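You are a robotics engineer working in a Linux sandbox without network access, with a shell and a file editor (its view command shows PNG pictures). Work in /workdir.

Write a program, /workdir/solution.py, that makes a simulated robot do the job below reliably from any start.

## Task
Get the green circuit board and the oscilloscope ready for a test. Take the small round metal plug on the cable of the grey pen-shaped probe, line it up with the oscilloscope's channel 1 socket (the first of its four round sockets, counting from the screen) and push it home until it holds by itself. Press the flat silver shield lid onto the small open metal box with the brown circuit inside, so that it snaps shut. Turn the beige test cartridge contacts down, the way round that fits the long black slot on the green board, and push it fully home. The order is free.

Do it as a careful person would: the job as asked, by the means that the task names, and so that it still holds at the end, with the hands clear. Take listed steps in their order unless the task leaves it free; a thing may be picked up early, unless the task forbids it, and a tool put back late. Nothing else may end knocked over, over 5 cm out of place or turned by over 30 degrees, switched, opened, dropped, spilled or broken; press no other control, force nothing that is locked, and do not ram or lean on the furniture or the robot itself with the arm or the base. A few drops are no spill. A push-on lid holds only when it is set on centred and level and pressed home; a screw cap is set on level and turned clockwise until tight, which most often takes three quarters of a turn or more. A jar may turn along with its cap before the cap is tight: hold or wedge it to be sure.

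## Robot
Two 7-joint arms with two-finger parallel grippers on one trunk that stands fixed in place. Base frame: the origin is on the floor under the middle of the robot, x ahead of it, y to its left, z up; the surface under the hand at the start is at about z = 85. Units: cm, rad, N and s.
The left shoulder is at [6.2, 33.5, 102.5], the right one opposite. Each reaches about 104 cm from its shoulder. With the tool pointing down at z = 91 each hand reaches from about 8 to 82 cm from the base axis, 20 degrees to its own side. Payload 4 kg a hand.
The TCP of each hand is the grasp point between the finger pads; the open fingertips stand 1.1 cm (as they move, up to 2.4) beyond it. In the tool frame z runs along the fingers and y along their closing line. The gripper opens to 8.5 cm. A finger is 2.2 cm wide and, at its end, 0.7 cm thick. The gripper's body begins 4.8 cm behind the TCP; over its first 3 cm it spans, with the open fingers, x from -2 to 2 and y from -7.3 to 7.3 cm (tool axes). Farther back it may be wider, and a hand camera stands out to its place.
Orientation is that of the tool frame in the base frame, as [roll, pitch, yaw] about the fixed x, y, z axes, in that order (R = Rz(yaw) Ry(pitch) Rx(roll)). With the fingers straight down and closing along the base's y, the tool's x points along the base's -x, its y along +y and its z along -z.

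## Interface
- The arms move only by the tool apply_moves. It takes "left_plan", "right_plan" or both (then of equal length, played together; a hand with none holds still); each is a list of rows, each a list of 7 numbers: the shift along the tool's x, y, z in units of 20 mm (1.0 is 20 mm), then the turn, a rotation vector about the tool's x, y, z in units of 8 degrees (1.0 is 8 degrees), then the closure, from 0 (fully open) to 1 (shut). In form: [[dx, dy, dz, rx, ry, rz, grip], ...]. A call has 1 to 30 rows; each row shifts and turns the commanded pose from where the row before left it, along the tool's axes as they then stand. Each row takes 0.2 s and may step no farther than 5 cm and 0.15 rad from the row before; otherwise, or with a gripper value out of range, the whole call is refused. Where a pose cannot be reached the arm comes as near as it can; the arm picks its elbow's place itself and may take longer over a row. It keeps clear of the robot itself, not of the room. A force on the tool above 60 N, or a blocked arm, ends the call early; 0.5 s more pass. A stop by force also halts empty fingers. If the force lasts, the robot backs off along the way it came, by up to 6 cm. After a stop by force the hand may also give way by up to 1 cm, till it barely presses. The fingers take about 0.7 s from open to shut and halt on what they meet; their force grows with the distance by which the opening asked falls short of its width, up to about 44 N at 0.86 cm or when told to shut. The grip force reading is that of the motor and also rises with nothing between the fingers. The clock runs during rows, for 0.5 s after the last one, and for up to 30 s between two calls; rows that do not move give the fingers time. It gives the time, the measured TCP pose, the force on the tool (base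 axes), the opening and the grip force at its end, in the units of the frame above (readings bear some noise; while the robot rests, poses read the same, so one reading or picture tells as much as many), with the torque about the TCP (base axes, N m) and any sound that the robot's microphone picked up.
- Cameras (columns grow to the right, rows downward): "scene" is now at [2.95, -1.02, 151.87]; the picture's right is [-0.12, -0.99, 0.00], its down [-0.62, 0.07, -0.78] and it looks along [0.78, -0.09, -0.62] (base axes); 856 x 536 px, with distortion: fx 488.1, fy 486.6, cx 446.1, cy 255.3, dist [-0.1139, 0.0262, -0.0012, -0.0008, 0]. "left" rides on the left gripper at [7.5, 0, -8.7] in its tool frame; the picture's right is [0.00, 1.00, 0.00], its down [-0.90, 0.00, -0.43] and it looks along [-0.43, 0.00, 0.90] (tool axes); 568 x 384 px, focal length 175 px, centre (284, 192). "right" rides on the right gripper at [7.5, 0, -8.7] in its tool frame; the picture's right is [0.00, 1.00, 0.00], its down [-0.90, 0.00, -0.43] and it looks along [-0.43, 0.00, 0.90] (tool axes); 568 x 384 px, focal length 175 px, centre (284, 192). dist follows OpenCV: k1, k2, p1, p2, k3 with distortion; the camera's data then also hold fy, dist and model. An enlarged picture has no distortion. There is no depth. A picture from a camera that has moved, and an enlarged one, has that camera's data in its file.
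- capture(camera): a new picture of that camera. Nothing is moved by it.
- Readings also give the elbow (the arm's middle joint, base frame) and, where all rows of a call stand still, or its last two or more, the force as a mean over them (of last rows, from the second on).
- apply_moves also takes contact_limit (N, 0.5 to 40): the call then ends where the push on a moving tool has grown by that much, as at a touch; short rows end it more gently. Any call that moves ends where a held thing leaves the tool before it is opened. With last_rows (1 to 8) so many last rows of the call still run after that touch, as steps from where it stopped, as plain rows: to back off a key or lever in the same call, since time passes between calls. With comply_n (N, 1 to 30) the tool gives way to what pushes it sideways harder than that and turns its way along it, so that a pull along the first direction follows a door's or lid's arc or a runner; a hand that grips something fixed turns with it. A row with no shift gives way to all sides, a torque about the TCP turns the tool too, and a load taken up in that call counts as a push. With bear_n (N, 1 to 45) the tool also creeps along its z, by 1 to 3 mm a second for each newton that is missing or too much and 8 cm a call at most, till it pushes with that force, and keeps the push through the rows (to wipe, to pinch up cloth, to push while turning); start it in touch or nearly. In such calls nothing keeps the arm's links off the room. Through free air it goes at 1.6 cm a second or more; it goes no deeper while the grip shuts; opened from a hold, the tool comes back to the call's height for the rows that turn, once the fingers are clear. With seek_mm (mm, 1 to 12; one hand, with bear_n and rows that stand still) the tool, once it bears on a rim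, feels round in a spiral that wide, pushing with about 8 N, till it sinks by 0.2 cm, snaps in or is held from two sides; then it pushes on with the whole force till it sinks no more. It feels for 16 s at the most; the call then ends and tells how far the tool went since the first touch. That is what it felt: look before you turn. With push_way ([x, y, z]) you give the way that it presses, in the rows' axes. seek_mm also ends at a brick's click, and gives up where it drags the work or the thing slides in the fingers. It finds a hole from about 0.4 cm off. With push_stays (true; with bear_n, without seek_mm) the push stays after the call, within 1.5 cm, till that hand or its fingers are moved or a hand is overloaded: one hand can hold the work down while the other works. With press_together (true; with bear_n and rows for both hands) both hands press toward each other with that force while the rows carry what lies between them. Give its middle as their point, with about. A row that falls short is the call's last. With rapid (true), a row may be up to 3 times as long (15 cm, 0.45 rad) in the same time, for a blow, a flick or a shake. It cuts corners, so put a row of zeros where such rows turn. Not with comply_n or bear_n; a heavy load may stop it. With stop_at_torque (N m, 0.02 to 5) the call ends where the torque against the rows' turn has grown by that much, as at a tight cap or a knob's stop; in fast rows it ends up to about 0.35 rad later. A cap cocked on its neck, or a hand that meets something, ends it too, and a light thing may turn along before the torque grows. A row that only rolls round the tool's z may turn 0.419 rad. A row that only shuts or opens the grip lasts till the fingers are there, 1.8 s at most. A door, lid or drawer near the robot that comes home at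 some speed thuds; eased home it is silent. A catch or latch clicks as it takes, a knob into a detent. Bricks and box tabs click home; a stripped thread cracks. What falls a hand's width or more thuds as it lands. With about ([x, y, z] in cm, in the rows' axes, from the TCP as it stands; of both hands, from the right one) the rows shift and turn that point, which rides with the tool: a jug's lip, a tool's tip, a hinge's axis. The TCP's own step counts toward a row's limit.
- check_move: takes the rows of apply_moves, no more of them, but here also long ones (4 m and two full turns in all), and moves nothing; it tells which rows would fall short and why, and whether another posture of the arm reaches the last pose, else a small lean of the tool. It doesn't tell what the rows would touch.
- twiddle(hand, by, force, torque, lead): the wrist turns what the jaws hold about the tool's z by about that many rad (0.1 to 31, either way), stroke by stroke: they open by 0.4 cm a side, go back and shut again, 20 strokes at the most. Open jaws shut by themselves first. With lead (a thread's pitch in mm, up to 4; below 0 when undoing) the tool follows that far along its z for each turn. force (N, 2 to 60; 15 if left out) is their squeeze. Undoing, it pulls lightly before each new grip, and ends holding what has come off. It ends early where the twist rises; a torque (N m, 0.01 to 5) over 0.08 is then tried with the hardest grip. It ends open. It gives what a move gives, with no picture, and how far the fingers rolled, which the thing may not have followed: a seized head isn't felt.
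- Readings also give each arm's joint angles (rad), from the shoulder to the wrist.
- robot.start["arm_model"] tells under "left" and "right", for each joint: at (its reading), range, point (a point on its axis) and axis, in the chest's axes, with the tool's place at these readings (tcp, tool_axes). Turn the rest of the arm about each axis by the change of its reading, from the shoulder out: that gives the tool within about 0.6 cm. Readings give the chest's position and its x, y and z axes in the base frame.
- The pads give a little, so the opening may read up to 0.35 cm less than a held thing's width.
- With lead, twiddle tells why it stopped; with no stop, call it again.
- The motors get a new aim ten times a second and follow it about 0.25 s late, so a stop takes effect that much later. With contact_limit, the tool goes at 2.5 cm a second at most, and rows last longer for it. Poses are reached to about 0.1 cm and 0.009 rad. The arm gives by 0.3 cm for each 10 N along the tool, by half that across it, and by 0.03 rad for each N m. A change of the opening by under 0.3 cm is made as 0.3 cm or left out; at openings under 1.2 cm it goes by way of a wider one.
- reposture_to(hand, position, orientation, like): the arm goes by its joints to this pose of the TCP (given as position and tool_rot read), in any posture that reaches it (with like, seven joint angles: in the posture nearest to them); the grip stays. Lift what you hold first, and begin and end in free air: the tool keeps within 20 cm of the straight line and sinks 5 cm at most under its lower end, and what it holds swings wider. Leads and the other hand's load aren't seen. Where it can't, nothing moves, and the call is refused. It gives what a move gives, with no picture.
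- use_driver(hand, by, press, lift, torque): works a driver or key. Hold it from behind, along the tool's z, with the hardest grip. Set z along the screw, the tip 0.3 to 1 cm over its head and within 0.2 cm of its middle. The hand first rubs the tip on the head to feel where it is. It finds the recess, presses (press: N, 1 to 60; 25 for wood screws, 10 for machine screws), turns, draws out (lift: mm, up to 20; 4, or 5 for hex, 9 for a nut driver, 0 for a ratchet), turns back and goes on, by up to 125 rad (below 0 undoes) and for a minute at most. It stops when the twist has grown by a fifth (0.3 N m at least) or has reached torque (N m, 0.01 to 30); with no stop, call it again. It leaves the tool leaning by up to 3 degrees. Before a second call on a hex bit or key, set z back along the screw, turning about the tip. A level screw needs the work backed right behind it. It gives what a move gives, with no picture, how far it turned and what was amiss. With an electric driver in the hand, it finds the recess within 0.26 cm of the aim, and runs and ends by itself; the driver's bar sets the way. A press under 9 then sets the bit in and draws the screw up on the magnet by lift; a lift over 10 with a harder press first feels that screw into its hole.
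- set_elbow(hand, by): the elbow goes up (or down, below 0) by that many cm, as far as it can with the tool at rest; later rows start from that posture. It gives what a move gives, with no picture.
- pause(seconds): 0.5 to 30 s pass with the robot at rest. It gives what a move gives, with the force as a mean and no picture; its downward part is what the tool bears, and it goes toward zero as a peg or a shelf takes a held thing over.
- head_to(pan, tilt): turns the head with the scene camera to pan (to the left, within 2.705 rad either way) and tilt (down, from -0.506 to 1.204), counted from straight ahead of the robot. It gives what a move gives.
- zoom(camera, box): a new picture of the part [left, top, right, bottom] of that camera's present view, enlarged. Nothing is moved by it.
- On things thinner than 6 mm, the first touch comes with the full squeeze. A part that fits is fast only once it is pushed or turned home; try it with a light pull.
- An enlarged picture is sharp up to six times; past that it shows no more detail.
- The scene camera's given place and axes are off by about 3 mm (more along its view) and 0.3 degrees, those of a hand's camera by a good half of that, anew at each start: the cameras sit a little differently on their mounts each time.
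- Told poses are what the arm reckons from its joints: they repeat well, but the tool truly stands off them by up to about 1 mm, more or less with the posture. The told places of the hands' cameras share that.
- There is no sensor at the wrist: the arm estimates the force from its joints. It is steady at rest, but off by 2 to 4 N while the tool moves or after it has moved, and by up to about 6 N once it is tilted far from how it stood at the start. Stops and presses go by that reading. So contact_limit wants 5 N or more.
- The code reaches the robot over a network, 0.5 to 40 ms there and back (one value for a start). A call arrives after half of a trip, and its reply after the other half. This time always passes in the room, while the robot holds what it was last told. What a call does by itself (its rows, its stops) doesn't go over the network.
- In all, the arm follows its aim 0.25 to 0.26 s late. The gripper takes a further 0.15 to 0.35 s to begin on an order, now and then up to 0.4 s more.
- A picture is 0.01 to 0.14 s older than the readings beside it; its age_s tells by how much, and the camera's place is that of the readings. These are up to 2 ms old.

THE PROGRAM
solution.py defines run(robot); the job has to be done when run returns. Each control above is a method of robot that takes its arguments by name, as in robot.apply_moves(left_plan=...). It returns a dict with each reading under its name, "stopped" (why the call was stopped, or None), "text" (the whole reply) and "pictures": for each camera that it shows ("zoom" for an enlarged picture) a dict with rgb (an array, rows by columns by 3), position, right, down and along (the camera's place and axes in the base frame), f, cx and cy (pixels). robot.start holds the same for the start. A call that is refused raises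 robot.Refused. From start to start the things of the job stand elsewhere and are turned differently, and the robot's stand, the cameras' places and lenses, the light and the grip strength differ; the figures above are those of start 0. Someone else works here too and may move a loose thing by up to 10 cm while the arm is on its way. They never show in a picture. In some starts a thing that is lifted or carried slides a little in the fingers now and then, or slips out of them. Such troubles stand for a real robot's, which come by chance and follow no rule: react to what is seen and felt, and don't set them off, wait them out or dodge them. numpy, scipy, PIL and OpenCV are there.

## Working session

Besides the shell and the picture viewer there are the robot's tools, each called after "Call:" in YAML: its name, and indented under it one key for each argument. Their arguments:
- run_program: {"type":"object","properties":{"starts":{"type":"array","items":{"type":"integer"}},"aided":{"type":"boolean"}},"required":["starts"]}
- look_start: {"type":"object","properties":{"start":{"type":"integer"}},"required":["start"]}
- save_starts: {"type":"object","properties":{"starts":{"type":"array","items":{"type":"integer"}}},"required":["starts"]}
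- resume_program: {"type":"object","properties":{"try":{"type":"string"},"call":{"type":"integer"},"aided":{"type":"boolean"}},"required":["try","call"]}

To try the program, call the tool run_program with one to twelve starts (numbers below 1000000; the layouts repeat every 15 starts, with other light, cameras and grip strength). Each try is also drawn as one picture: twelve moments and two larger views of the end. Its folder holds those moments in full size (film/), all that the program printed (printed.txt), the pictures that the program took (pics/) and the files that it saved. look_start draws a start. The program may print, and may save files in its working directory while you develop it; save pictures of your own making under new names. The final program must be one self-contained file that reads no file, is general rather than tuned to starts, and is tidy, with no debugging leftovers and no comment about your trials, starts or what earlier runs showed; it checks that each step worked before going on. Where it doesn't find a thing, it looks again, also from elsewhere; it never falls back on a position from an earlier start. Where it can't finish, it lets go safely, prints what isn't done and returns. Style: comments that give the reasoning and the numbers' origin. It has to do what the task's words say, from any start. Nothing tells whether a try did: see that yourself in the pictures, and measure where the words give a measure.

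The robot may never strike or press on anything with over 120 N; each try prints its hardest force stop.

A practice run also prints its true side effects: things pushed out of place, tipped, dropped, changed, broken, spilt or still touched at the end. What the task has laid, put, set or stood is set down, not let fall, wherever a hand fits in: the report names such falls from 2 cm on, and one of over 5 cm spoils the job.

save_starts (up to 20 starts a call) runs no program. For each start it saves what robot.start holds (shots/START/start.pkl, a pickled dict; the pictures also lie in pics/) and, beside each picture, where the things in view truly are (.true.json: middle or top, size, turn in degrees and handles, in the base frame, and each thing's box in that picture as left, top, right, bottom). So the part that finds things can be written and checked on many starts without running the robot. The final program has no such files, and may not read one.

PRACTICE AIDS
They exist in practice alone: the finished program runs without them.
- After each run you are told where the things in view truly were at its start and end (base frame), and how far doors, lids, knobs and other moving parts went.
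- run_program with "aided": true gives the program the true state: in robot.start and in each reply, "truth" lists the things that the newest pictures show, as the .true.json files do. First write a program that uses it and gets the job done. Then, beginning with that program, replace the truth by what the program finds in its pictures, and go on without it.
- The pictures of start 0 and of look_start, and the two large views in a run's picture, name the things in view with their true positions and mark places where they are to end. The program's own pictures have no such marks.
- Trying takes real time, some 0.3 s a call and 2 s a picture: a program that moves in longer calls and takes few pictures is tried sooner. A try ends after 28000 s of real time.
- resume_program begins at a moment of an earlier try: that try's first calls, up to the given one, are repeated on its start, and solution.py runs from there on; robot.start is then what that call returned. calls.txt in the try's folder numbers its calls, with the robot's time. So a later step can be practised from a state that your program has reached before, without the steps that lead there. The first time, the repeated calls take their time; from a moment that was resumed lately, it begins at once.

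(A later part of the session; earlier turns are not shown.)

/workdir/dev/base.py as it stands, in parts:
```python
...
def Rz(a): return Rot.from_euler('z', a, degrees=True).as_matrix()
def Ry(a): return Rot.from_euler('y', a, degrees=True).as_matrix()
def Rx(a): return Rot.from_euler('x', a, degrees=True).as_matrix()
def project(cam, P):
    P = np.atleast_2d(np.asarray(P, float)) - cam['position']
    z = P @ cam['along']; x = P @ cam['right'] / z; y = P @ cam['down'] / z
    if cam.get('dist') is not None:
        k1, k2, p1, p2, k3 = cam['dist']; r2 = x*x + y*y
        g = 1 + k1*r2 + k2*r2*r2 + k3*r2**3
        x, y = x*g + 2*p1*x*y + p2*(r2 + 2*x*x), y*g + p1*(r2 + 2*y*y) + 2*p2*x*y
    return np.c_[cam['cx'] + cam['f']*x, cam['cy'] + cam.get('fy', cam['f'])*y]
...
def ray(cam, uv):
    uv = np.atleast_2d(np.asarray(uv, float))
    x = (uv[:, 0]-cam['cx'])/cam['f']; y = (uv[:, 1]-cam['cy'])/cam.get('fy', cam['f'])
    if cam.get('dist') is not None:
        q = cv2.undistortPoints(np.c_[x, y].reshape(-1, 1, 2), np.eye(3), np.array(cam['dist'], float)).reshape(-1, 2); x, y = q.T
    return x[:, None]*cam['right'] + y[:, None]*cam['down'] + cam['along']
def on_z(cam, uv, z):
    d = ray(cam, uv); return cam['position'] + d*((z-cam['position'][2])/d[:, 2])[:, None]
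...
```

```bash
cd /workdir; ls -l --time-style=full-iso runs/004_start0/x_*.pkl | sort -k7 | awk '{print $7,$9}' | sed -n '1,12p'; grep -m1 "^\[" runs/004_start0/printed.txt; cat > dev/cal.py <<'EOF'
exec(open('dev/base.py').read())
from scipy.optimize import least_squares
MOUNT=np.array([[0,1,0],[-0.9025,0,-0.4307],[-0.4307,0,0.9025]]).T
def corr(c,x):
    Rc=np.array([c['right'],c['down'],c['along']]).T
    R2=Rc@Rot.from_rotvec(x[3:6]).as_matrix(); d=dict(c)
    d['position']=c['position']+Rc@x[:3]; d['right'],d['down'],d['along']=R2.T
    return d
def ortho(c,centre,half,res,z):
    n=int(2*half/res); g=(np.arange(n)-(n-1)/2)*res
    X,Y=np.meshgrid(centre[0]-g,centre[1]-g,indexing='ij')
    P=np.c_[X.ravel(),Y.ravel(),np.full(n*n,z)]
    uv=(project(c,P)-PIX).astype(np.float32).reshape(n,n,2)
    im=cv2.remap(c['rgb'],uv[...,0],uv[...,1],cv2.INTER_CUBIC)
    return im,uv,P.reshape(n,n,3)
PIX=0.5
def calibrate(pics,centre,z0=85.2,verbose=True):
    x=np.zeros(7); res=0.08
    for it in range(3):
        cams=[corr(c,x) for c in pics]; O=[]
        for c in cams:
            im,uv,P=ortho(c,centre,16,res,z0+x[6]); f=im.astype(np.float32)
            blue=((f[...,2]-f[...,0])>0.15*f[...,2]+5)&(f[...,2]>f[...,1]*1.05)&(f[...,2]>50)
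            ok=blue&(uv[...,1]<205)&(np.linalg.norm(P-c['position'],axis=2)<30)
            ok=cv2.erode(cv2.morphologyEx(ok.astype(np.uint8),cv2.MORPH_CLOSE,np.ones((5,5))),np.ones((17,17)))
            g=np.log(f[...,:2].mean(2)+10); g=cv2.GaussianBlur(g,(0,0),1.0)-cv2.GaussianBlur(g,(0,0),6)
            g=g/np.sqrt(cv2.GaussianBlur(g*g,(0,0),10)+1e-4)
            O.append((np.clip(128+40*g,0,255).astype(np.uint8),ok))
        pairs=[]
        for i in range(len(pics)):
            for j in range(i+1,len(pics)):
                m=O[i][1]&O[j][1]
                p=cv2.goodFeaturesToTrack(O[i][0],150,0.05,12,mask=m,blockSize=9)
                if p is None or len(p)<10: continue
                q,st,err=cv2.calcOpticalFlowPyrLK(O[i][0],O[j][0],p,None,winSize=(21,21),maxLevel=0)
                k=(st.ravel()>0)&(err.ravel()<18)&(np.linalg.norm(q-p,axis=2).ravel()<5)
                if k.sum()<10: continue
                n=O[i][0].shape[0]
                W=lambda a: np.c_[centre[0]-(a[:,0,1]-(n-1)/2)*res,centre[1]-(a[:,0,0]-(n-1)/2)*res,np.full(len(a),z0+x[6])]
                pairs.append((i,j,project(cams[i],W(p[k])),project(cams[j],W(q[k]))))
        N=len(pics)
        def resid(y):
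            cs=[corr(c,y[:6]+y[7+6*i:13+6*i]*np.array([.015]*3+[.0005]*3)) for i,c in enumerate(pics)]
            r=[(on_z(cs[i],a,z0+y[6])-on_z(cs[j],b,z0+y[6]))[:,:2].ravel()/0.05 for i,j,a,b in pairs]
            return np.r_[np.concatenate(r),y[:3]/.15,y[3:6]/.002,y[6]/.1,y[7:]]
        s=least_squares(resid,np.r_[x,np.zeros(6*N)],loss='soft_l1',x_scale='jac'); x=s.x[:7]
        r=resid(s.x); 
        if verbose:
            cov=np.linalg.inv(s.jac.T@s.jac); sd=np.sqrt(np.diag(cov))
            print(it,len(pairs),len(r),'med',np.median(np.abs(r))*.05,'t(tool)',MOUNT@x[:3],'rot',np.degrees(x[3:6]),'z',x[6].round(3),'sd',sd[:3],np.degrees(sd[3:6]),sd[6].round(3))
    if verbose: print(s.x[7:].reshape(-1,6))
    return x
if __name__=='__main__':
    out={}
    for h,cen in [('left',[58,28]),('right',[52,16])]:
        pics=[pickle.load(open(f'runs/004_start0/x_cal_{h}_{i}.pkl','rb')) for i in range(8)]
        for PIX in (0.0,0.5):
            print(h,PIX); out[h]=calibrate(pics,cen)
    pickle.dump(out,open('dev/cal0.pkl','wb'))
EOF
time python3 dev/cal.py
```

```text
16:05:41.838800630 runs/004_start0/x_cal_left_0.pkl
16:05:54.084811439 runs/004_start0/x_cal_left_1.pkl
16:06:04.498560397 runs/004_start0/x_cal_left_2.pkl
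16:06:22.550983359 runs/004_start0/x_cal_left_3.pkl
16:06:33.412582698 runs/004_start0/x_cal_left_4.pkl
16:06:47.344247883 runs/004_start0/x_cal_left_5.pkl
16:06:53.620434122 runs/004_start0/x_cal_left_6.pkl
16:07:00.449774706 runs/004_start0/x_cal_left_7.pkl
16:07:09.408859685 runs/004_start0/x_box0.pkl
16:07:15.686482455 runs/004_start0/x_box1.pkl
16:07:27.106538463 runs/004_start0/x_box2.pkl
16:07:38.759980048 runs/004_start0/x_box3.pkl
['stopped', 'text', 'taken', 'pictures']
left 0.0
0 28 6493 med 0.006077337257366366 t(tool) [-0.134  0.083 -0.001] rot [-0.118 -0.043 -0.002] z 0.049 sd [0.012 0.017 0.045] [0.028 0.028 0.055] 0.044
1 28 6633 med 0.006070923503322945 t(tool) [-0.138  0.084 -0.005] rot [-0.114 -0.042 -0.007] z 0.055 sd [0.012 0.017 0.045] [0.028 0.027 0.054] 0.044
2 28 6645 med 0.006009783816043779 t(tool) [-0.138  0.083 -0.006] rot [-0.113 -0.041 -0.01 ] z 0.056 sd [0.012 0.017 0.045] [0.028 0.027 0.054] 0.044
[[ 0.215 -0.31   0.189  0.193 -0.574 -0.309]
 [-0.273  0.301  0.18  -0.171 -0.89  -0.47 ]
 [ 0.727 -0.152 -1.123 -0.493 -0.59  -1.914]
 [-0.529 -0.798 -0.015  0.563  0.947  0.875]
 [ 0.113  0.061 -1.041  1.243  0.695  0.63 ]
 [ 0.139  0.36   1.268 -1.076  0.749 -1.172]
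 [ 0.106  1.207 -0.425  0.286  0.016  1.144]
 [-0.403 -0.342  1.165 -0.687 -0.299  0.44 ]]
left 0.5
0 28 6589 med 0.004549412177301093 t(tool) [-0.097  0.038  0.013] rot [-0.041 -0.077  0.007] z 0.021 sd [0.012 0.016 0.04 ] [0.026 0.027 0.054] 0.039
1 28 6647 med 0.004460396505283626 t(tool) [-0.099  0.04   0.008] rot [-0.035 -0.082  0.009] z 0.024 sd [0.012 0.016 0.04 ] [0.025 0.027 0.054] 0.038
2 28 6663 med 0.004446334351015935 t(tool) [-0.098  0.04   0.009] rot [-0.036 -0.081  0.01 ] z 0.023 sd [0.012 0.016 0.04 ] [0.025 0.027 0.054] 0.038
[[ 0.377 -0.2    0.112  0.428 -0.477 -0.054]
 [ 0.116  0.612 -0.156  0.408 -0.367 -0.669]
 [ 0.754  0.063 -0.999 -0.084  0.677 -1.633]
 [-0.148 -0.958  0.508  0.224  0.083  0.846]
 [ 0.085 -0.321 -0.207 -0.097  0.096  0.866]
 [-0.375  0.258  0.846 -0.721  0.286 -0.753]
 [-0.063  1.055 -0.748  0.135  0.107  0.855]
 [-0.691 -0.336  0.554 -0.482 -0.561  0.138]]
right 0.0
0 18 1471 med 0.009783664961805272 t(tool) [-0.074 -0.167 -0.257] rot [-0.097  0.162 -0.012] z 0.033 sd [0.021 0.027 0.053] [0.055 0.047 0.075] 0.046
1 20 1621 med 0.009604228324931796 t(tool) [-0.09  -0.163 -0.252] rot [-0.076  0.15   0.007] z 0.051 sd [0.02  0.025 0.053] [0.051 0.045 0.074] 0.046
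2 20 1651 med 0.009474425774659068 t(tool) [-0.086 -0.165 -0.263] rot [-0.069  0.155  0.003] z 0.046 sd [0.02  0.025 0.053] [0.05  0.046 0.074] 0.046
[[-0.749 -1.408 -2.021  0.568 -0.097  0.203]
 [-0.125  0.807  0.203 -0.367  0.04  -0.473]
 [-0.105 -0.756  0.682  0.109 -0.478  0.438]
 [-0.487  1.052 -0.172 -0.233 -0.17  -2.465]
 [ 0.    -0.    -0.    -0.     0.    -0.   ]
 [ 0.446 -0.51   0.407 -0.082  0.366  0.78 ]
 [ 0.117  1.362 -0.016 -0.169  0.184 -0.725]
 [ 0.896 -0.212 -0.139  0.089  0.35   1.08 ]]
right 0.5
0 19 1551 med 0.009023911091318837 t(tool) [-0.016 -0.205 -0.253] rot [-0.07   0.108  0.008] z -0.004 sd [0.02  0.025 0.053] [0.051 0.044 0.073] 0.045
1 20 1595 med 0.009114203536036314 t(tool) [-0.032 -0.215 -0.251] rot [-0.05   0.128  0.019] z 0.009 sd [0.02  0.025 0.053] [0.05  0.044 0.074] 0.046
2 20 1595 med 0.00907478944873219 t(tool) [-0.036 -0.214 -0.254] rot [-0.042  0.126  0.02 ] z 0.013 sd [0.02  0.025 0.053] [0.049 0.044 0.073] 0.046
[[-0.527 -1.668 -0.927  0.249 -0.361  0.262]
 [ 0.116  1.333  0.184 -0.561  0.255 -0.326]
 [-0.149 -0.558  0.348  0.28  -0.074  0.082]
 [-0.29   0.933 -0.03  -0.258  0.013 -1.912]
 [ 0.     0.    -0.     0.    -0.    -0.   ]
 [-0.007 -0.73   0.363 -0.054 -0.158  1.278]
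 [ 0.066  1.264  0.116 -0.27   0.317 -0.635]
 [ 0.821 -0.273 -0.359  0.512  0.195  0.857]]
real	0m10.044s
user	0m18.997s
sys	0m0.319s
```

```bash
cd /workdir; cat > dev/m0.py <<'EOF'
_n=__name__; __name__='x'
exec(open('dev/cal.py').read())
__name__=_n
CAL=pickle.load(open('dev/cal0.pkl','rb'))
def L(n,run='004_start0',h=None):
    c=pickle.load(open(f'runs/{run}/x_{n}.pkl','rb'))
    h=h or ('right' if n[:4] in('plug','sock') else 'left')
    return corr(c,CAL[h])
def plane(c,o,ex,ey,hx,hy,res,grid=True):
    """picture of the plane through o; columns along ex, rows along ey"""
    gx=np.arange(-hx,hx,res)+res/2; gy=np.arange(-hy,hy,res)+res/2
    X,Y=np.meshgrid(gx,gy); P=np.array(o)+X[...,None]*np.array(ex)+Y[...,None]*np.array(ey)
    uv=(project(c,P.reshape(-1,3))-.5).astype(np.float32).reshape(*X.shape,2)
    im=cv2.remap(c['rgb'],uv[...,0],uv[...,1],cv2.INTER_CUBIC)[...,::-1].copy()
    if grid:
        for a in range(-int(hx),int(hx)+1):
            for b_ in range(-int(hy),int(hy)+1):
                cv2.drawMarker(im,(int((a+hx)/res),int((b_+hy)/res)),(0,0,255) if (a or b_) else (0,255,255),0,5)
    return im
def tri(obs):
    A=np.zeros((3,3)); b=np.zeros(3)
    for c,uv in obs:
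        d=ray(c,uv)[0]; d/=np.linalg.norm(d); M=np.eye(3)-np.outer(d,d); A+=M; b+=M@c['position']
    P=np.linalg.solve(A,b); return P,[np.linalg.norm(project(c,P)[0]-uv).round(1) for c,uv in obs]
def grid(ims,cols,fn='view/m.png'):
    h=max(i.shape[0] for i in ims); w=max(i.shape[1] for i in ims)
    ims=[np.pad(i,((0,h-i.shape[0]),(0,w-i.shape[1]),(0,0))) for i in ims]
    while len(ims)%cols: ims.append(np.zeros_like(ims[0]))
    cv2.imwrite(fn,np.vstack([np.hstack(ims[i:i+cols]) for i in range(0,len(ims),cols)]))
EOF
cat > dev/t.py <<'EOF'
exec(open('dev/m0.py').read())
Rb=Rz(7)
ims=[plane(L(f'box{i}'),[64.5,37.2,87.3],Rb@[0,-1,0],Rb@[-1,0,0],4,4.5,0.02) for i in (0,1,2,3,4,5,7,8)]
grid(ims,4)
EOF
python3 dev/t.py
```

```text
(no output)
```

View /workdir/view/m.png

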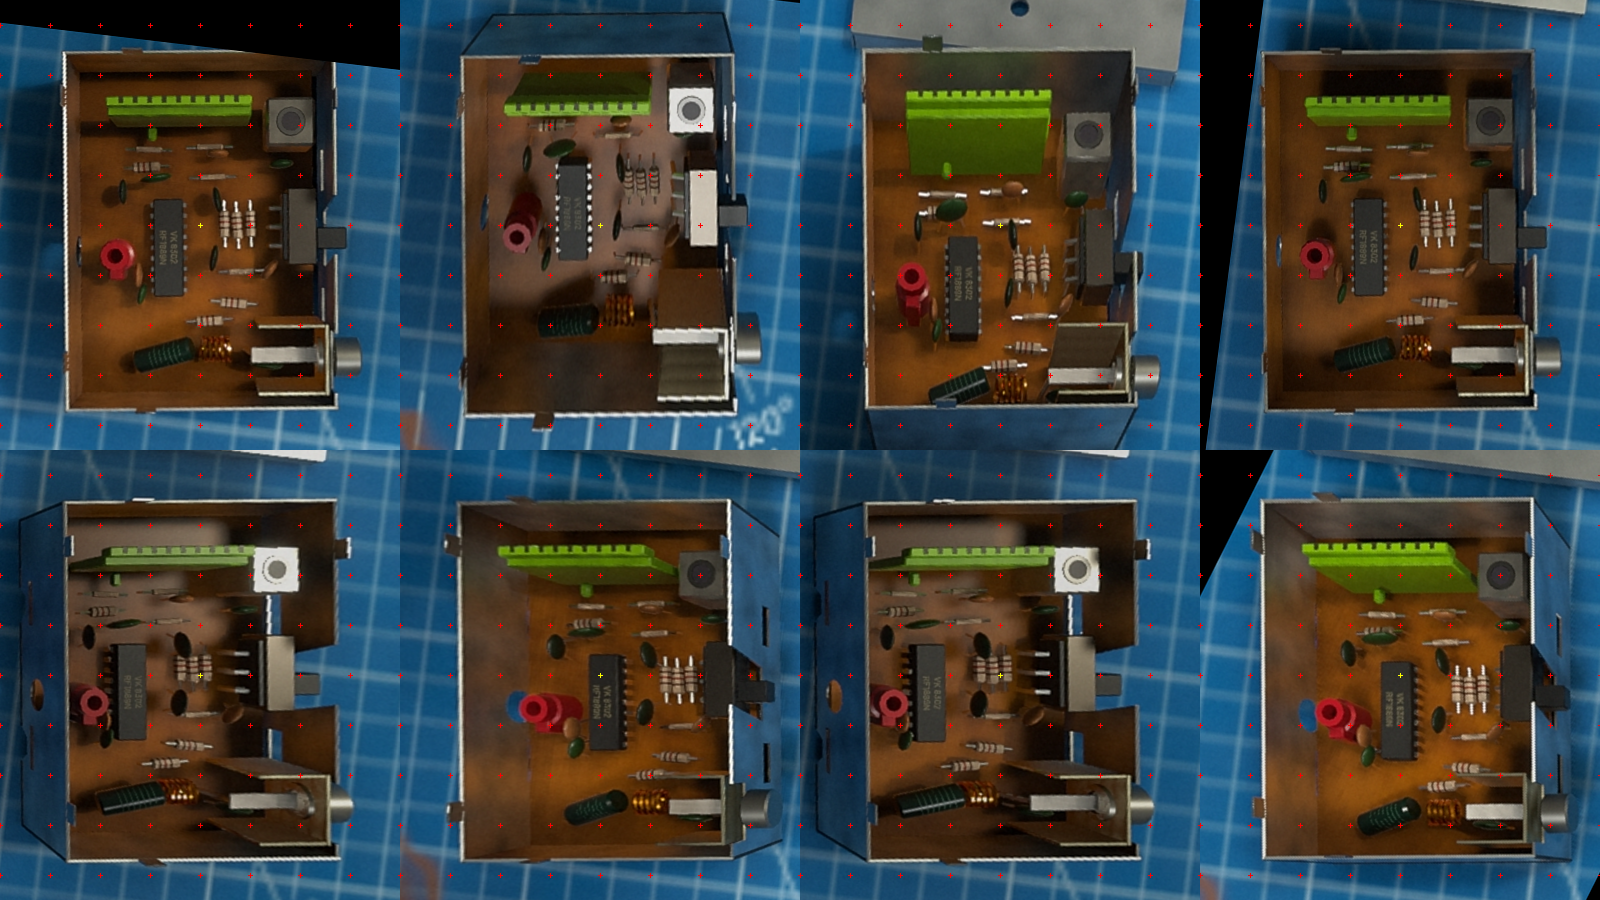

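```bash
cd /workdir; cat > dev/t.py <<'EOF'
exec(open('dev/m0.py').read())
ex,ey=[0,-1,0],[-1,0,0]
ims=[plane(L(f'lid{i}'),[72.7,37,85.55],ex,ey,4.2,4,0.02) for i in range(4)]
ims+=[plane(L(f'cart{i}'),[87,48,86.7],ex,ey,4.2,4.2,0.02) for i in range(4)]
Rb=Rz(6)
ims+=[plane(L(f'slot{i}'),[51.5,2.5,87.2],Rb@ex,Rb@ey,3.5,2,0.0167) for i in (0,1,2,4)]
grid(ims,4)
EOF
python3 dev/t.py
```

```text
(no output)
```

View /workdir/view/m.png

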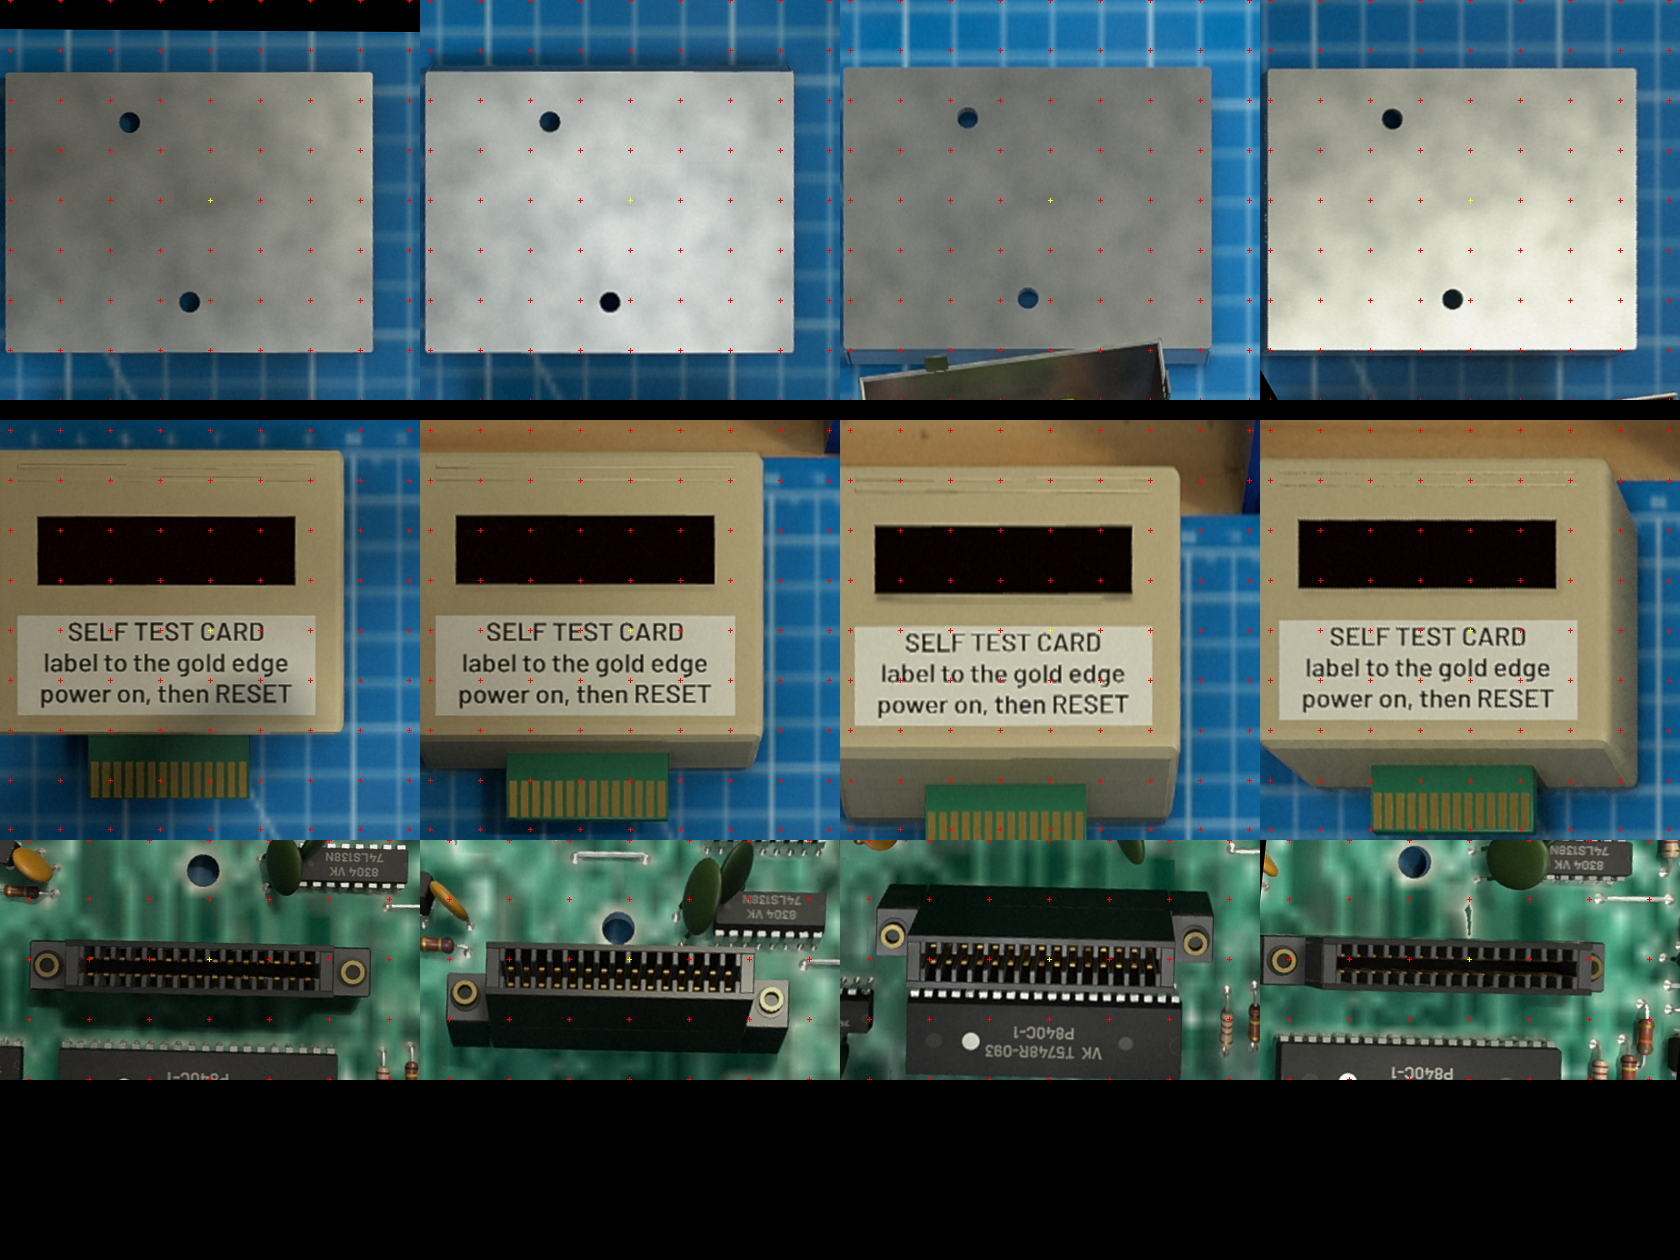

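```bash
cd /workdir; cat > dev/m1.py <<'EOF'
exec(open('dev/m0.py').read())
from scipy.ndimage import map_coordinates, gaussian_filter1d
CH={'light':(1/3,1/3,1/3),'warm':(1,0,-1),'green':(-1,1,0),'blue':(0,0,1),'red':(1,0,0)}
def line(a,b,inw,ch,ridge=False,step=0.5,trim=0.15):
    a=np.array(a,float);b=np.array(b,float);Ln=np.linalg.norm(b-a);t=(b-a)/Ln;n=max(1,int(round((Ln-2*trim)/step)))
    return a+t*trim,b-t*trim,inw,ch,ridge
def pieces(E,counts):
    out=[]
    for (a,b,inw,ch,ridge),n in zip(E,counts):
        for i in range(n):
            out.append(np.r_[a+(b-a)*(i+.5)/n,(b-a)/n/2,inw,CH[ch],ridge])
    return np.array(out,float)
def rect(cx,cy,z,lx,ly,ch,sign=1,ridge=False,sides='0123',trim=.15):
    c=np.array([cx,cy,z]);X=np.array([lx/2,0,0]);Y=np.array([0,ly/2,0])
    S={'0':(c+X-Y,c+X+Y,-X),'1':(c-X-Y,c-X+Y,X),'2':(c+Y-X,c+Y+X,-Y),'3':(c-Y-X,c-Y+X,Y)}
    return [line(S[k][0],S[k][1],sign*S[k][2]/np.linalg.norm(S[k][2]),ch,ridge,trim=trim) for k in sides]
def circle(c,r,ch,sign=1,ridge=False,ax=((1,0,0),(0,1,0)),n=10):
    out=[];u,v=np.array(ax,float)
    for a in np.arange(n)*2*np.pi/n:
        e=np.cos(a)*u+np.sin(a)*v;t=-np.sin(a)*u+np.cos(a)*v
        out.append((np.array(c)+r*e-t*r*.2,np.array(c)+r*e+t*r*.2,-sign*e,ch,ridge))
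    return out
def measure(c,P,reach):
    m=project(c,P[:,:3]);t=project(c,P[:,:3]+P[:,3:6])-m;n=t[:,::-1]*[1,-1];n/=np.linalg.norm(n,axis=1)[:,None]
    n*=np.sign(((project(c,P[:,:3]+.01*P[:,6:9])-m)*n).sum(1))[:,None]
    ppc=c['f']/np.mean((P[:,:3]-c['position'])@c['along']);r=max(2.5,reach*ppc)
    s=np.arange(-int(2*r+10),int(2*r+10)+1)*.5
    G=m[:,None,None]+s[None,:,None,None]*n[:,None,None]+np.linspace(-1,1,9)[None,None,:,None]*t[:,None,None]-.5
    im=c['rgb'].astype(np.float32)
    pr=sum(map_coordinates(im[...,k],[G[...,1],G[...,0]],order=1,mode='nearest').mean(2)*P[:,9+k,None] for k in range(3))
    resp=np.where(P[:,12:13]>0,-gaussian_filter1d(pr,2.5,axis=1,order=2)*5,gaussian_filter1d(pr,2,axis=1,order=1)*2)
    pk=(resp>=np.roll(resp,1,1))&(resp>np.roll(resp,-1,1))&(np.abs(s)<=r)
    sc=np.where(pk,resp*(1-.5*(s/r)**2),-1);k=np.clip(sc.argmax(1),1,len(s)-2);i=np.arange(len(P))
    a,b,d=resp[i,k-1],resp[i,k],resp[i,k+1];off=s[k]+.5*.5*(a-d)/np.minimum(a-2*b+d,-1e-9)
    H,W=im.shape[:2];ok=(sc[i,k]>1.5)&(m>6).all(1)&(m[:,0]<W-6)&(m[:,1]<H-6)
    return n,m+n*off[:,None],ok,ppc
def fit(cams,model,p0,sig,reaches=(.3,.15,.08,.05),show=None):
    """model(p dict, cam)-> edges in part frame; pose keys x,y,z,yaw,(rx,ry)"""
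    keys=[k for k in p0 if sig.get(k,1)>0];v0=np.array([p0[k] for k in keys],float);sg=np.array([sig.get(k,1) for k in keys]);v=v0.copy()
    def world(v,c,counts=None):
        p={**p0,**dict(zip(keys,v))};R=Rz(p['yaw'])@Ry(p.get('ry',0))@Rx(p.get('rx',0));o=np.array([p['x'],p['y'],p['z']])
        E=model(p,R.T@(c['position']-o))
        counts=counts or [max(1,int(round(np.linalg.norm(e[1]-e[0])/.5))) for e in E]
        P=pieces(E,counts);P[:,:3]=P[:,:3]@R.T+o;P[:,3:6]=P[:,3:6]@R.T;P[:,6:9]=P[:,6:9]@R.T
        return P,counts
    for reach in reaches:
        M=[]
        for c in cams:
            P,cn=world(v,c);M.append((cn,)+measure(c,P,reach))
        def res(v,sep=False):
            r=[(((project(c,world(v,c,cn)[0][:,:3])-q)*n).sum(1)/ppc)[ok] for c,(cn,n,q,ok,ppc) in zip(cams,M)]
            return r if sep else np.r_[np.concatenate(r)/max(.015,reach/5),(v-v0)/sg*.3]
        v=least_squares(res,v,loss='cauchy').x
    print({k:round(float(a),3) for k,a in zip(keys,v)});print(' med res',[(round(float(np.median(np.abs(r))),3),int((np.abs(r)<.03).sum()),len(m[1])) for r,m in zip(res(v,True),M)])
    if show is not None:
        for c,(cn,n,q,ok,ppc) in zip(cams,M):
            im=c['rgb'][...,::-1].copy();P=world(v,c,cn)[0]
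            for a,b,o in zip(project(c,P[:,:3]-P[:,3:6]*.6),project(c,P[:,:3]+P[:,3:6]*.6),ok):
                cv2.line(im,tuple(((a-.5)*16).astype(int).tolist()),tuple(((b-.5)*16).astype(int).tolist()),(0,255,0) if o else (0,0,255),1,cv2.LINE_AA,4)
            show.append(im)
    return {**p0,**dict(zip(keys,v))}
EOF
cat > dev/t.py <<'EOF'
exec(open('dev/m1.py').read())
S=[]
print('box'); fit([L(f'box{i}') for i in range(9)],lambda p,c:rect(0,0,0,p['L'],p['W'],'light',ridge=True),dict(x=64.4,y=37.2,z=87.25,yaw=7,L=7.1,W=5.35),{'yaw':5})
for i in range(9): fit([L(f'box{i}')],lambda p,c:rect(0,0,0,7.11,5.35,'light',ridge=True),dict(x=64.4,y=37.2,z=87.22,yaw=7),{'yaw':5,'z':.3},reaches=(.15,.08,.05))
print('lid'); fit([L(f'lid{i}') for i in range(4)],lambda p,c:rect(0,0,0,p['W'],p['L'],'red')+circle([p['ax'],p['ay'],0],p['r'],'light',-1)+circle([p['bx'],p['by'],0],p['r'],'light',-1),dict(x=72.47,y=37.4,z=85.6,yaw=0,L=7.3,W=5.6,ax=1.8,ay=1.2,bx=-1.8,by=0,r=.2),{'yaw':5})
def cart(p,c):
    E=rect(p['wx'],0,0,p['wl'],p['ww'],'light',-1)+rect(p['lx'],0,0,p['ll'],p['lw'],'blue')
    E+=rect(0,0,-p['cz'],2*p['cl'],p['cw'],'warm',sides='1')
    E+=[line([-2.9,s*p['cw']/2,-p['cz']],[-4.2,s*p['cw']/2,-p['cz']],[0,-s,0],'warm') for s in (1,-1)]
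    E+=rect(0,0,-.1,5.6,p['W'],'warm',sides='23',trim=.8)
    E+=[line([-p['bl'],-1.5,-p['cz']],[-p['bl'],1.5,-p['cz']],[-1,0,0],'green')]
    return E
print('cart'); fit([L(f'cart{i}') for i in range(4)],cart,dict(x=87.8,y=48.9,z=86.5,yaw=0,wx=.85,wl=1.35,ww=5.15,lx=-1.4,ll=2.,lw=5.95,cz=.6,cl=4.2,cw=3.35,W=7.1,bl=2.8),{'yaw':5,'wx':0},show=S)
def slot(p,c):
    E=circle([0,p['s']/2,-p['ez']],p['r'],'red',ridge=True)+circle([0,-p['s']/2,-p['ez']],p['r'],'red',ridge=True)
    for s in (1,-1):
        z=0 if s*c[0]<p['W']/2 else -p['H']
        E+=[line([s*p['W']/2,-2.1,z],[s*p['W']/2,2.1,z],[s,0,0],'green')]
    return E
print('slot'); fit([L(f'slot{i}') for i in range(4)],slot,dict(x=51.36,y=2.65,z=87.2,yaw=5,s=5.3,ez=.5,r=.17,W=.86,H=1.5),{'yaw':5},reaches=(.15,.1,.06,.05),show=S)
grid(S,4)
EOF
python3 dev/t.py
```

```text
box
{'x': 64.388, 'y': 37.189, 'z': 87.381, 'yaw': 7.481, 'L': 7.113, 'W': 5.372}
 med res [(0.021, 38, 48), (0.014, 25, 48), (0.006, 45, 48), (0.004, 44, 48), (0.006, 44, 48), (0.016, 39, 48), (0.007, 46, 48), (0.003, 43, 48), (0.015, 45, 48)]
{'x': 64.398, 'y': 37.167, 'z': 87.41, 'yaw': 7.52}
 med res [(0.005, 39, 48)]
{'x': 64.382, 'y': 37.188, 'z': 87.429, 'yaw': 7.425}
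 med res [(0.005, 45, 48)]
{'x': 64.386, 'y': 37.19, 'z': 87.376, 'yaw': 7.568}
 med res [(0.007, 47, 48)]
{'x': 64.387, 'y': 37.187, 'z': 87.418, 'yaw': 7.492}
 med res [(0.006, 43, 48)]
{'x': 64.396, 'y': 37.219, 'z': 87.41, 'yaw': 7.461}
 med res [(0.002, 44, 48)]
{'x': 64.38, 'y': 37.202, 'z': 87.396, 'yaw': 7.519}
 med res [(0.003, 44, 48)]
{'x': 64.379, 'y': 37.192, 'z': 87.418, 'yaw': 7.503}
 med res [(0.006, 44, 48)]
{'x': 64.39, 'y': 37.206, 'z': 87.396, 'yaw': 7.473}
 med res [(0.002, 44, 48)]
{'x': 64.407, 'y': 37.174, 'z': 87.392, 'yaw': 7.35}
 med res [(0.007, 46, 48)]
lid
{'x': 72.482, 'y': 37.413, 'z': 85.609, 'yaw': 0.028, 'L': 7.335, 'W': 5.615, 'ax': 1.797, 'ay': 1.188, 'bx': -1.799, 'by': -0.008, 'r': 0.201}
 med res [(0.014, 50, 70), (0.006, 70, 70), (0.018, 41, 70), (0.004, 70, 70)]
cart
{'x': 87.756, 'y': 48.898, 'z': 86.58, 'yaw': -0.02, 'wl': 1.381, 'ww': 5.216, 'lx': -1.453, 'll': 2.007, 'lw': 6.038, 'cz': 0.604, 'cl': 4.216, 'cw': 3.253, 'W': 7.212, 'bl': 2.883}
 med res [(0.004, 70, 83), (0.048, 29, 83), (0.037, 33, 83), (0.008, 68, 83)]
slot
{'x': 51.34, 'y': 2.653, 'z': 87.143, 'yaw': 4.682, 's': 5.356, 'ez': 0.649, 'r': 0.166, 'W': 0.884, 'H': 1.486}
 med res [(0.006, 36, 36), (0.009, 36, 36), (0.013, 28, 36), (0.005, 33, 36)]
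```

View /workdir/view/m.png

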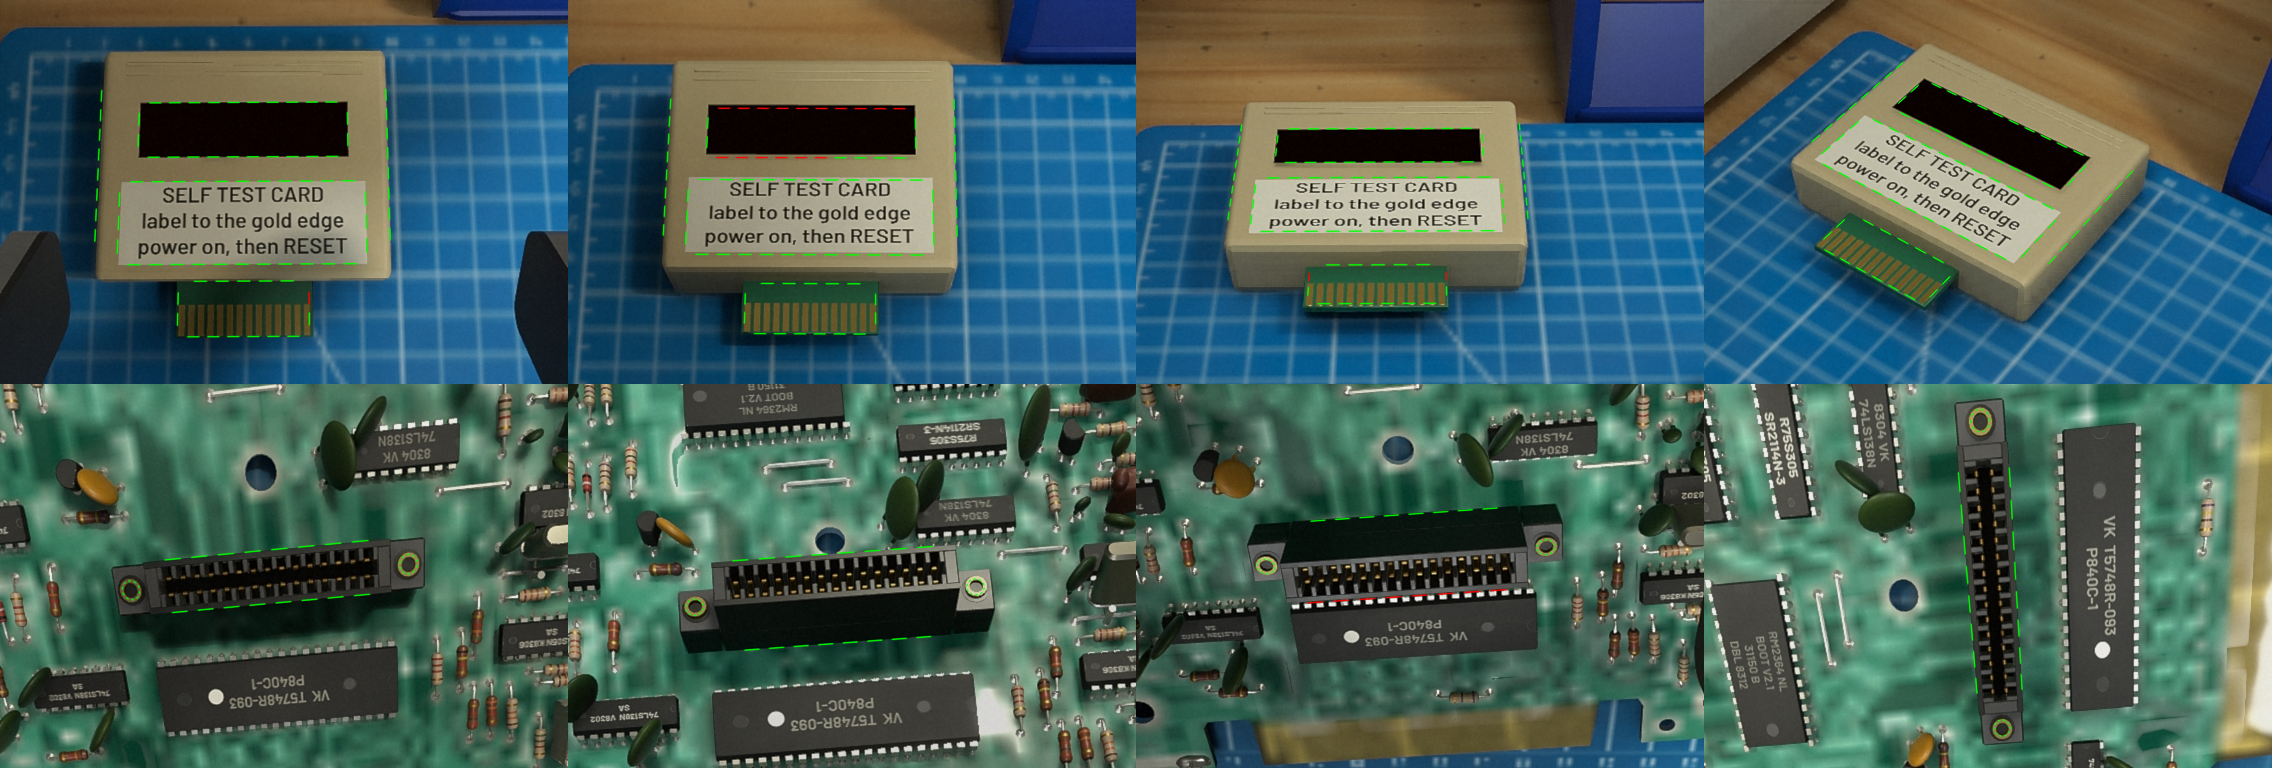

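```bash
cd /workdir; cat > dev/t.py <<'EOF'
exec(open('dev/m1.py').read())
S=[]
def cart(p,c):
    return rect(.85,0,0,1.38,5.2,'light',-1)+rect(-1.45,0,0,2.0,6.02,'blue')
for i in range(4): fit([L(f'cart{i}')],cart,dict(x=87.8,y=48.9,z=86.55,yaw=0),{'yaw':5,'z':.3})
def sock(p,c):
    ax=((0,1,0),(0,0,1)); E=[]
    for k in range(p['n']):
        E+=circle([0,-k*p['s'],0],p['r'],'light',1,ax=ax)+circle([0,-k*p['s'],0],p['r0'],'light',-1,ax=ax,n=6)
    E+=circle([p['d'],0,0],p['R'],'warm',1,ax=ax,n=16)[:9]
    return E
cs=[L(f'sock{i}') for i in range(4)]
grid([c['rgb'][...,::-1] for c in cs]+[L(f'plug{i}')['rgb'][...,::-1] for i in range(5)],3)
EOF
python3 dev/t.py
```

```text
{'x': 87.752, 'y': 48.88, 'z': 86.586, 'yaw': 0.011}
 med res [(0.004, 52, 52)]
{'x': 87.739, 'y': 48.9, 'z': 86.707, 'yaw': -0.044}
 med res [(0.006, 52, 52)]
{'x': 87.7, 'y': 48.939, 'z': 86.585, 'yaw': 0.051}
 med res [(0.011, 52, 52)]
{'x': 87.672, 'y': 48.864, 'z': 86.681, 'yaw': 0.004}
 med res [(0.006, 49, 52)]
```

View /workdir/view/m.png

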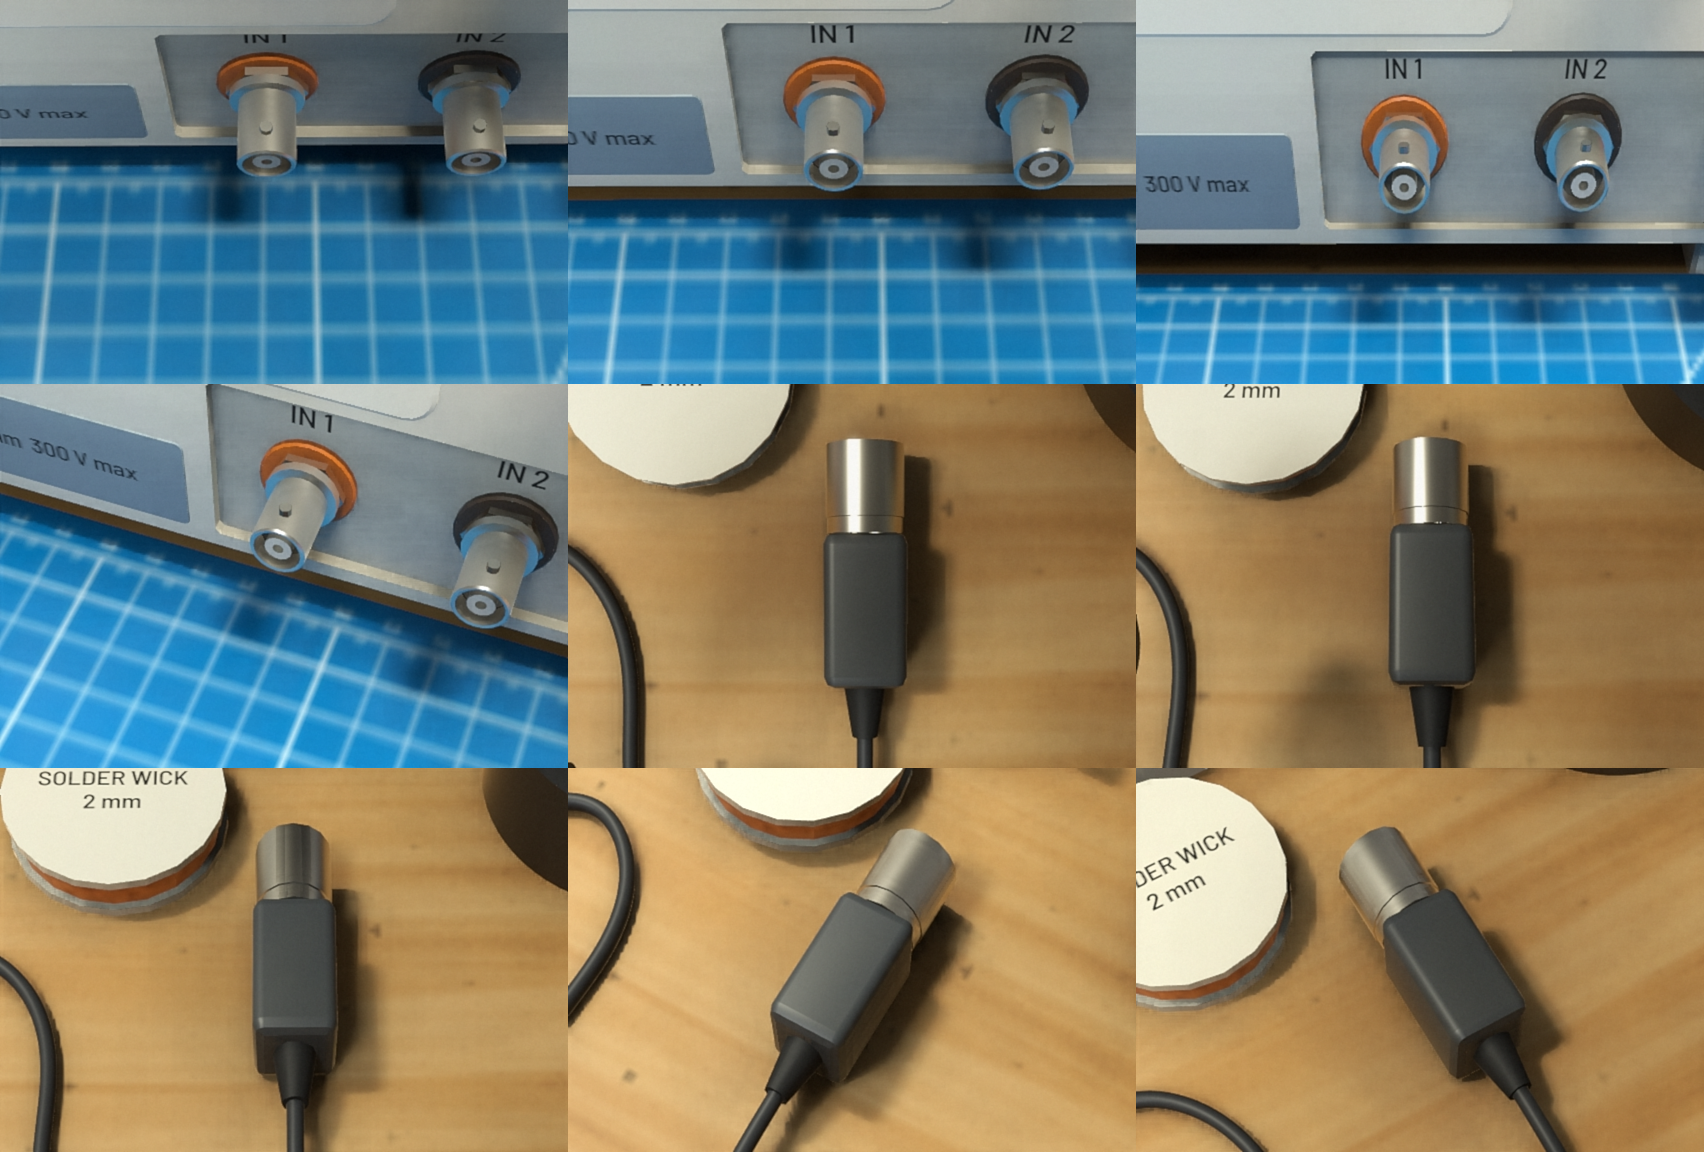

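```bash
cd /workdir; cat > dev/t.py <<'EOF'
exec(open('dev/m1.py').read())
S=[]
cs=[L(f'sock{i}') for i in range(4)]
P,e=tri(list(zip(cs,[(266,162),(833-568,169),(1404-1136,187),(276,548-384)]))); print(P,e)
P2,e=tri(list(zip(cs,[(476,160),(1044-568,167),(1583-1136,185),(480,605-384)]))); print(P2,e)
def sock(p,c):
    ax=((0,1,0),(0,0,1)); E=[]
    for k in range(p['n']):
        E+=circle([0,-k*p['s'],0],p['r'],'light',1,ax=ax)+circle([0,-k*p['s'],0],p['r0'],'light',-1,ax=ax,n=6)
    E+=circle([p['d'],0,0],p['R'],'warm',1,ax=ax,n=16)[:9]
    return E
p=fit(cs,sock,dict(x=P[0],y=P[1],z=P[2],yaw=0,n=2,s=3.3,r=.23,r0=.08,d=1.5,R=.8),{'n':0,'yaw':3},reaches=(.1,.07,.05,.04),show=S)
fit([L(f'sockw{i}') for i in range(4)],sock,{**p,'n':4},{'n':0,'yaw':3},reaches=(.1,.07,.05,.04))
for i in range(4): fit([L(f'sockw{i}'),cs[i]],sock,{**p,'n':4},{'n':0,'yaw':3,'s':0,'r':0,'r0':0,'d':0,'R':0},reaches=(.1,.07,.05,.04))
def plug(p,c):
    h=p['w']/2; E=[]; r=p['c']
    # rounded square bar: silhouette = tangent to the corner's rounding
    for s in (1,-1):
        cz=(h-r) if s*c[1]<h else -(h-r); cen=np.array([0,s*(h-r),cz]); d=(cen-c)[1:]; d/=np.linalg.norm(d); n=np.array([0,-d[1],d[0]]); n*=np.sign(n[1])*s
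        o=cen+n*r; E.append(line(o+[-p['L']/2,0,0],o+[p['L']/2,0,0],n,'red',trim=.3))
        d=(-c)[1:]; d/=np.linalg.norm(d); n=np.array([0,-d[1],d[0]]); n*=np.sign(n[1])*s
        o=n*p['R']; E.append(line(o+[p['L']/2+.5,0,0],o+[p['t'],0,0],n,'warm'))
    cen=np.array([p['L']/2-r,0,h-r]); d=(cen-c)[[0,2]]; d/=np.linalg.norm(d); n=np.array([-d[1],0,d[0]]); n*=np.sign(n[0]); o=cen+n*r
    E.append(line(o+[0,-.55,0],o+[0,.55,0],n,'light'))
    cen=np.array([-p['L']/2+r,0,(h-r) if c[0]>-p['L']/2 else -(h-r)]); d=(cen-c)[[0,2]]; d/=np.linalg.norm(d); n=np.array([-d[1],0,d[0]]); n*=-np.sign(n[0]); o=cen+n*r
    E+= [line(o+[0,s*.35,0],o+[0,s*.6,0],n,'red',trim=0) for s in (1,-1)]
    E+=[(a,b,[1,0,0],ch,rg) for a,b,_,ch,rg in circle([p['t'],0,0],p['R'],'warm',-1,ax=((0,1,0),(0,0,1)),n=16)[2:7]]
    return E
q=fit([L(f'plug{i}') for i in range(5)],plug,dict(x=70.5,y=-54,z=85.75,yaw=0,w=1.5,c=.15,L=2.7,R=.72,t=3.0),{'yaw':3,'c':0},reaches=(.3,.2,.1,.07,.05),show=S)
grid(S,3)
EOF
python3 dev/t.py
```

```text
[89.969  5.89  88.379] [np.float64(1.6), np.float64(2.5), np.float64(0.9), np.float64(1.0)]
[89.981  2.491 88.418] [np.float64(1.7), np.float64(2.4), np.float64(0.8), np.float64(1.2)]
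{'x': 89.959, 'y': 5.864, 'z': 88.371, 'yaw': 0.663, 's': 3.388, 'r': 0.232, 'r0': 0.09, 'd': 1.532, 'R': 0.838}
 med res [(0.01, 39, 41), (0.024, 14, 41), (0.01, 41, 41), (0.002, 41, 41)]
{'x': 89.976, 'y': 5.867, 'z': 88.389, 'yaw': 0.861, 's': 3.418, 'r': 0.234, 'r0': 0.08, 'd': 1.521, 'R': 0.833}
 med res [(0.025, 33, 73), (0.017, 47, 73), (0.028, 40, 73), (0.018, 50, 73)]
{'x': 89.937, 'y': 5.852, 'z': 88.428, 'yaw': 0.509}
 med res [(0.008, 59, 73), (0.004, 39, 73)]
{'x': 89.942, 'y': 5.898, 'z': 88.457, 'yaw': 0.664}
 med res [(0.005, 65, 73), (0.005, 41, 73)]
{'x': 89.843, 'y': 5.884, 'z': 88.426, 'yaw': 1.181}
 med res [(0.01, 61, 73), (0.004, 37, 73)]
{'x': 89.965, 'y': 5.811, 'z': 88.425, 'yaw': 0.703}
 med res [(0.005, 63, 73), (0.028, 10, 73)]
{'x': 70.662, 'y': -54.019, 'z': 85.781, 'yaw': 0.874, 'w': 1.463, 'L': 2.727, 'R': 0.631, 't': 3.006}
 med res [(0.017, 13, 21), (0.008, 21, 21), (0.039, 7, 21), (0.011, 13, 21), (0.011, 16, 21)]
```

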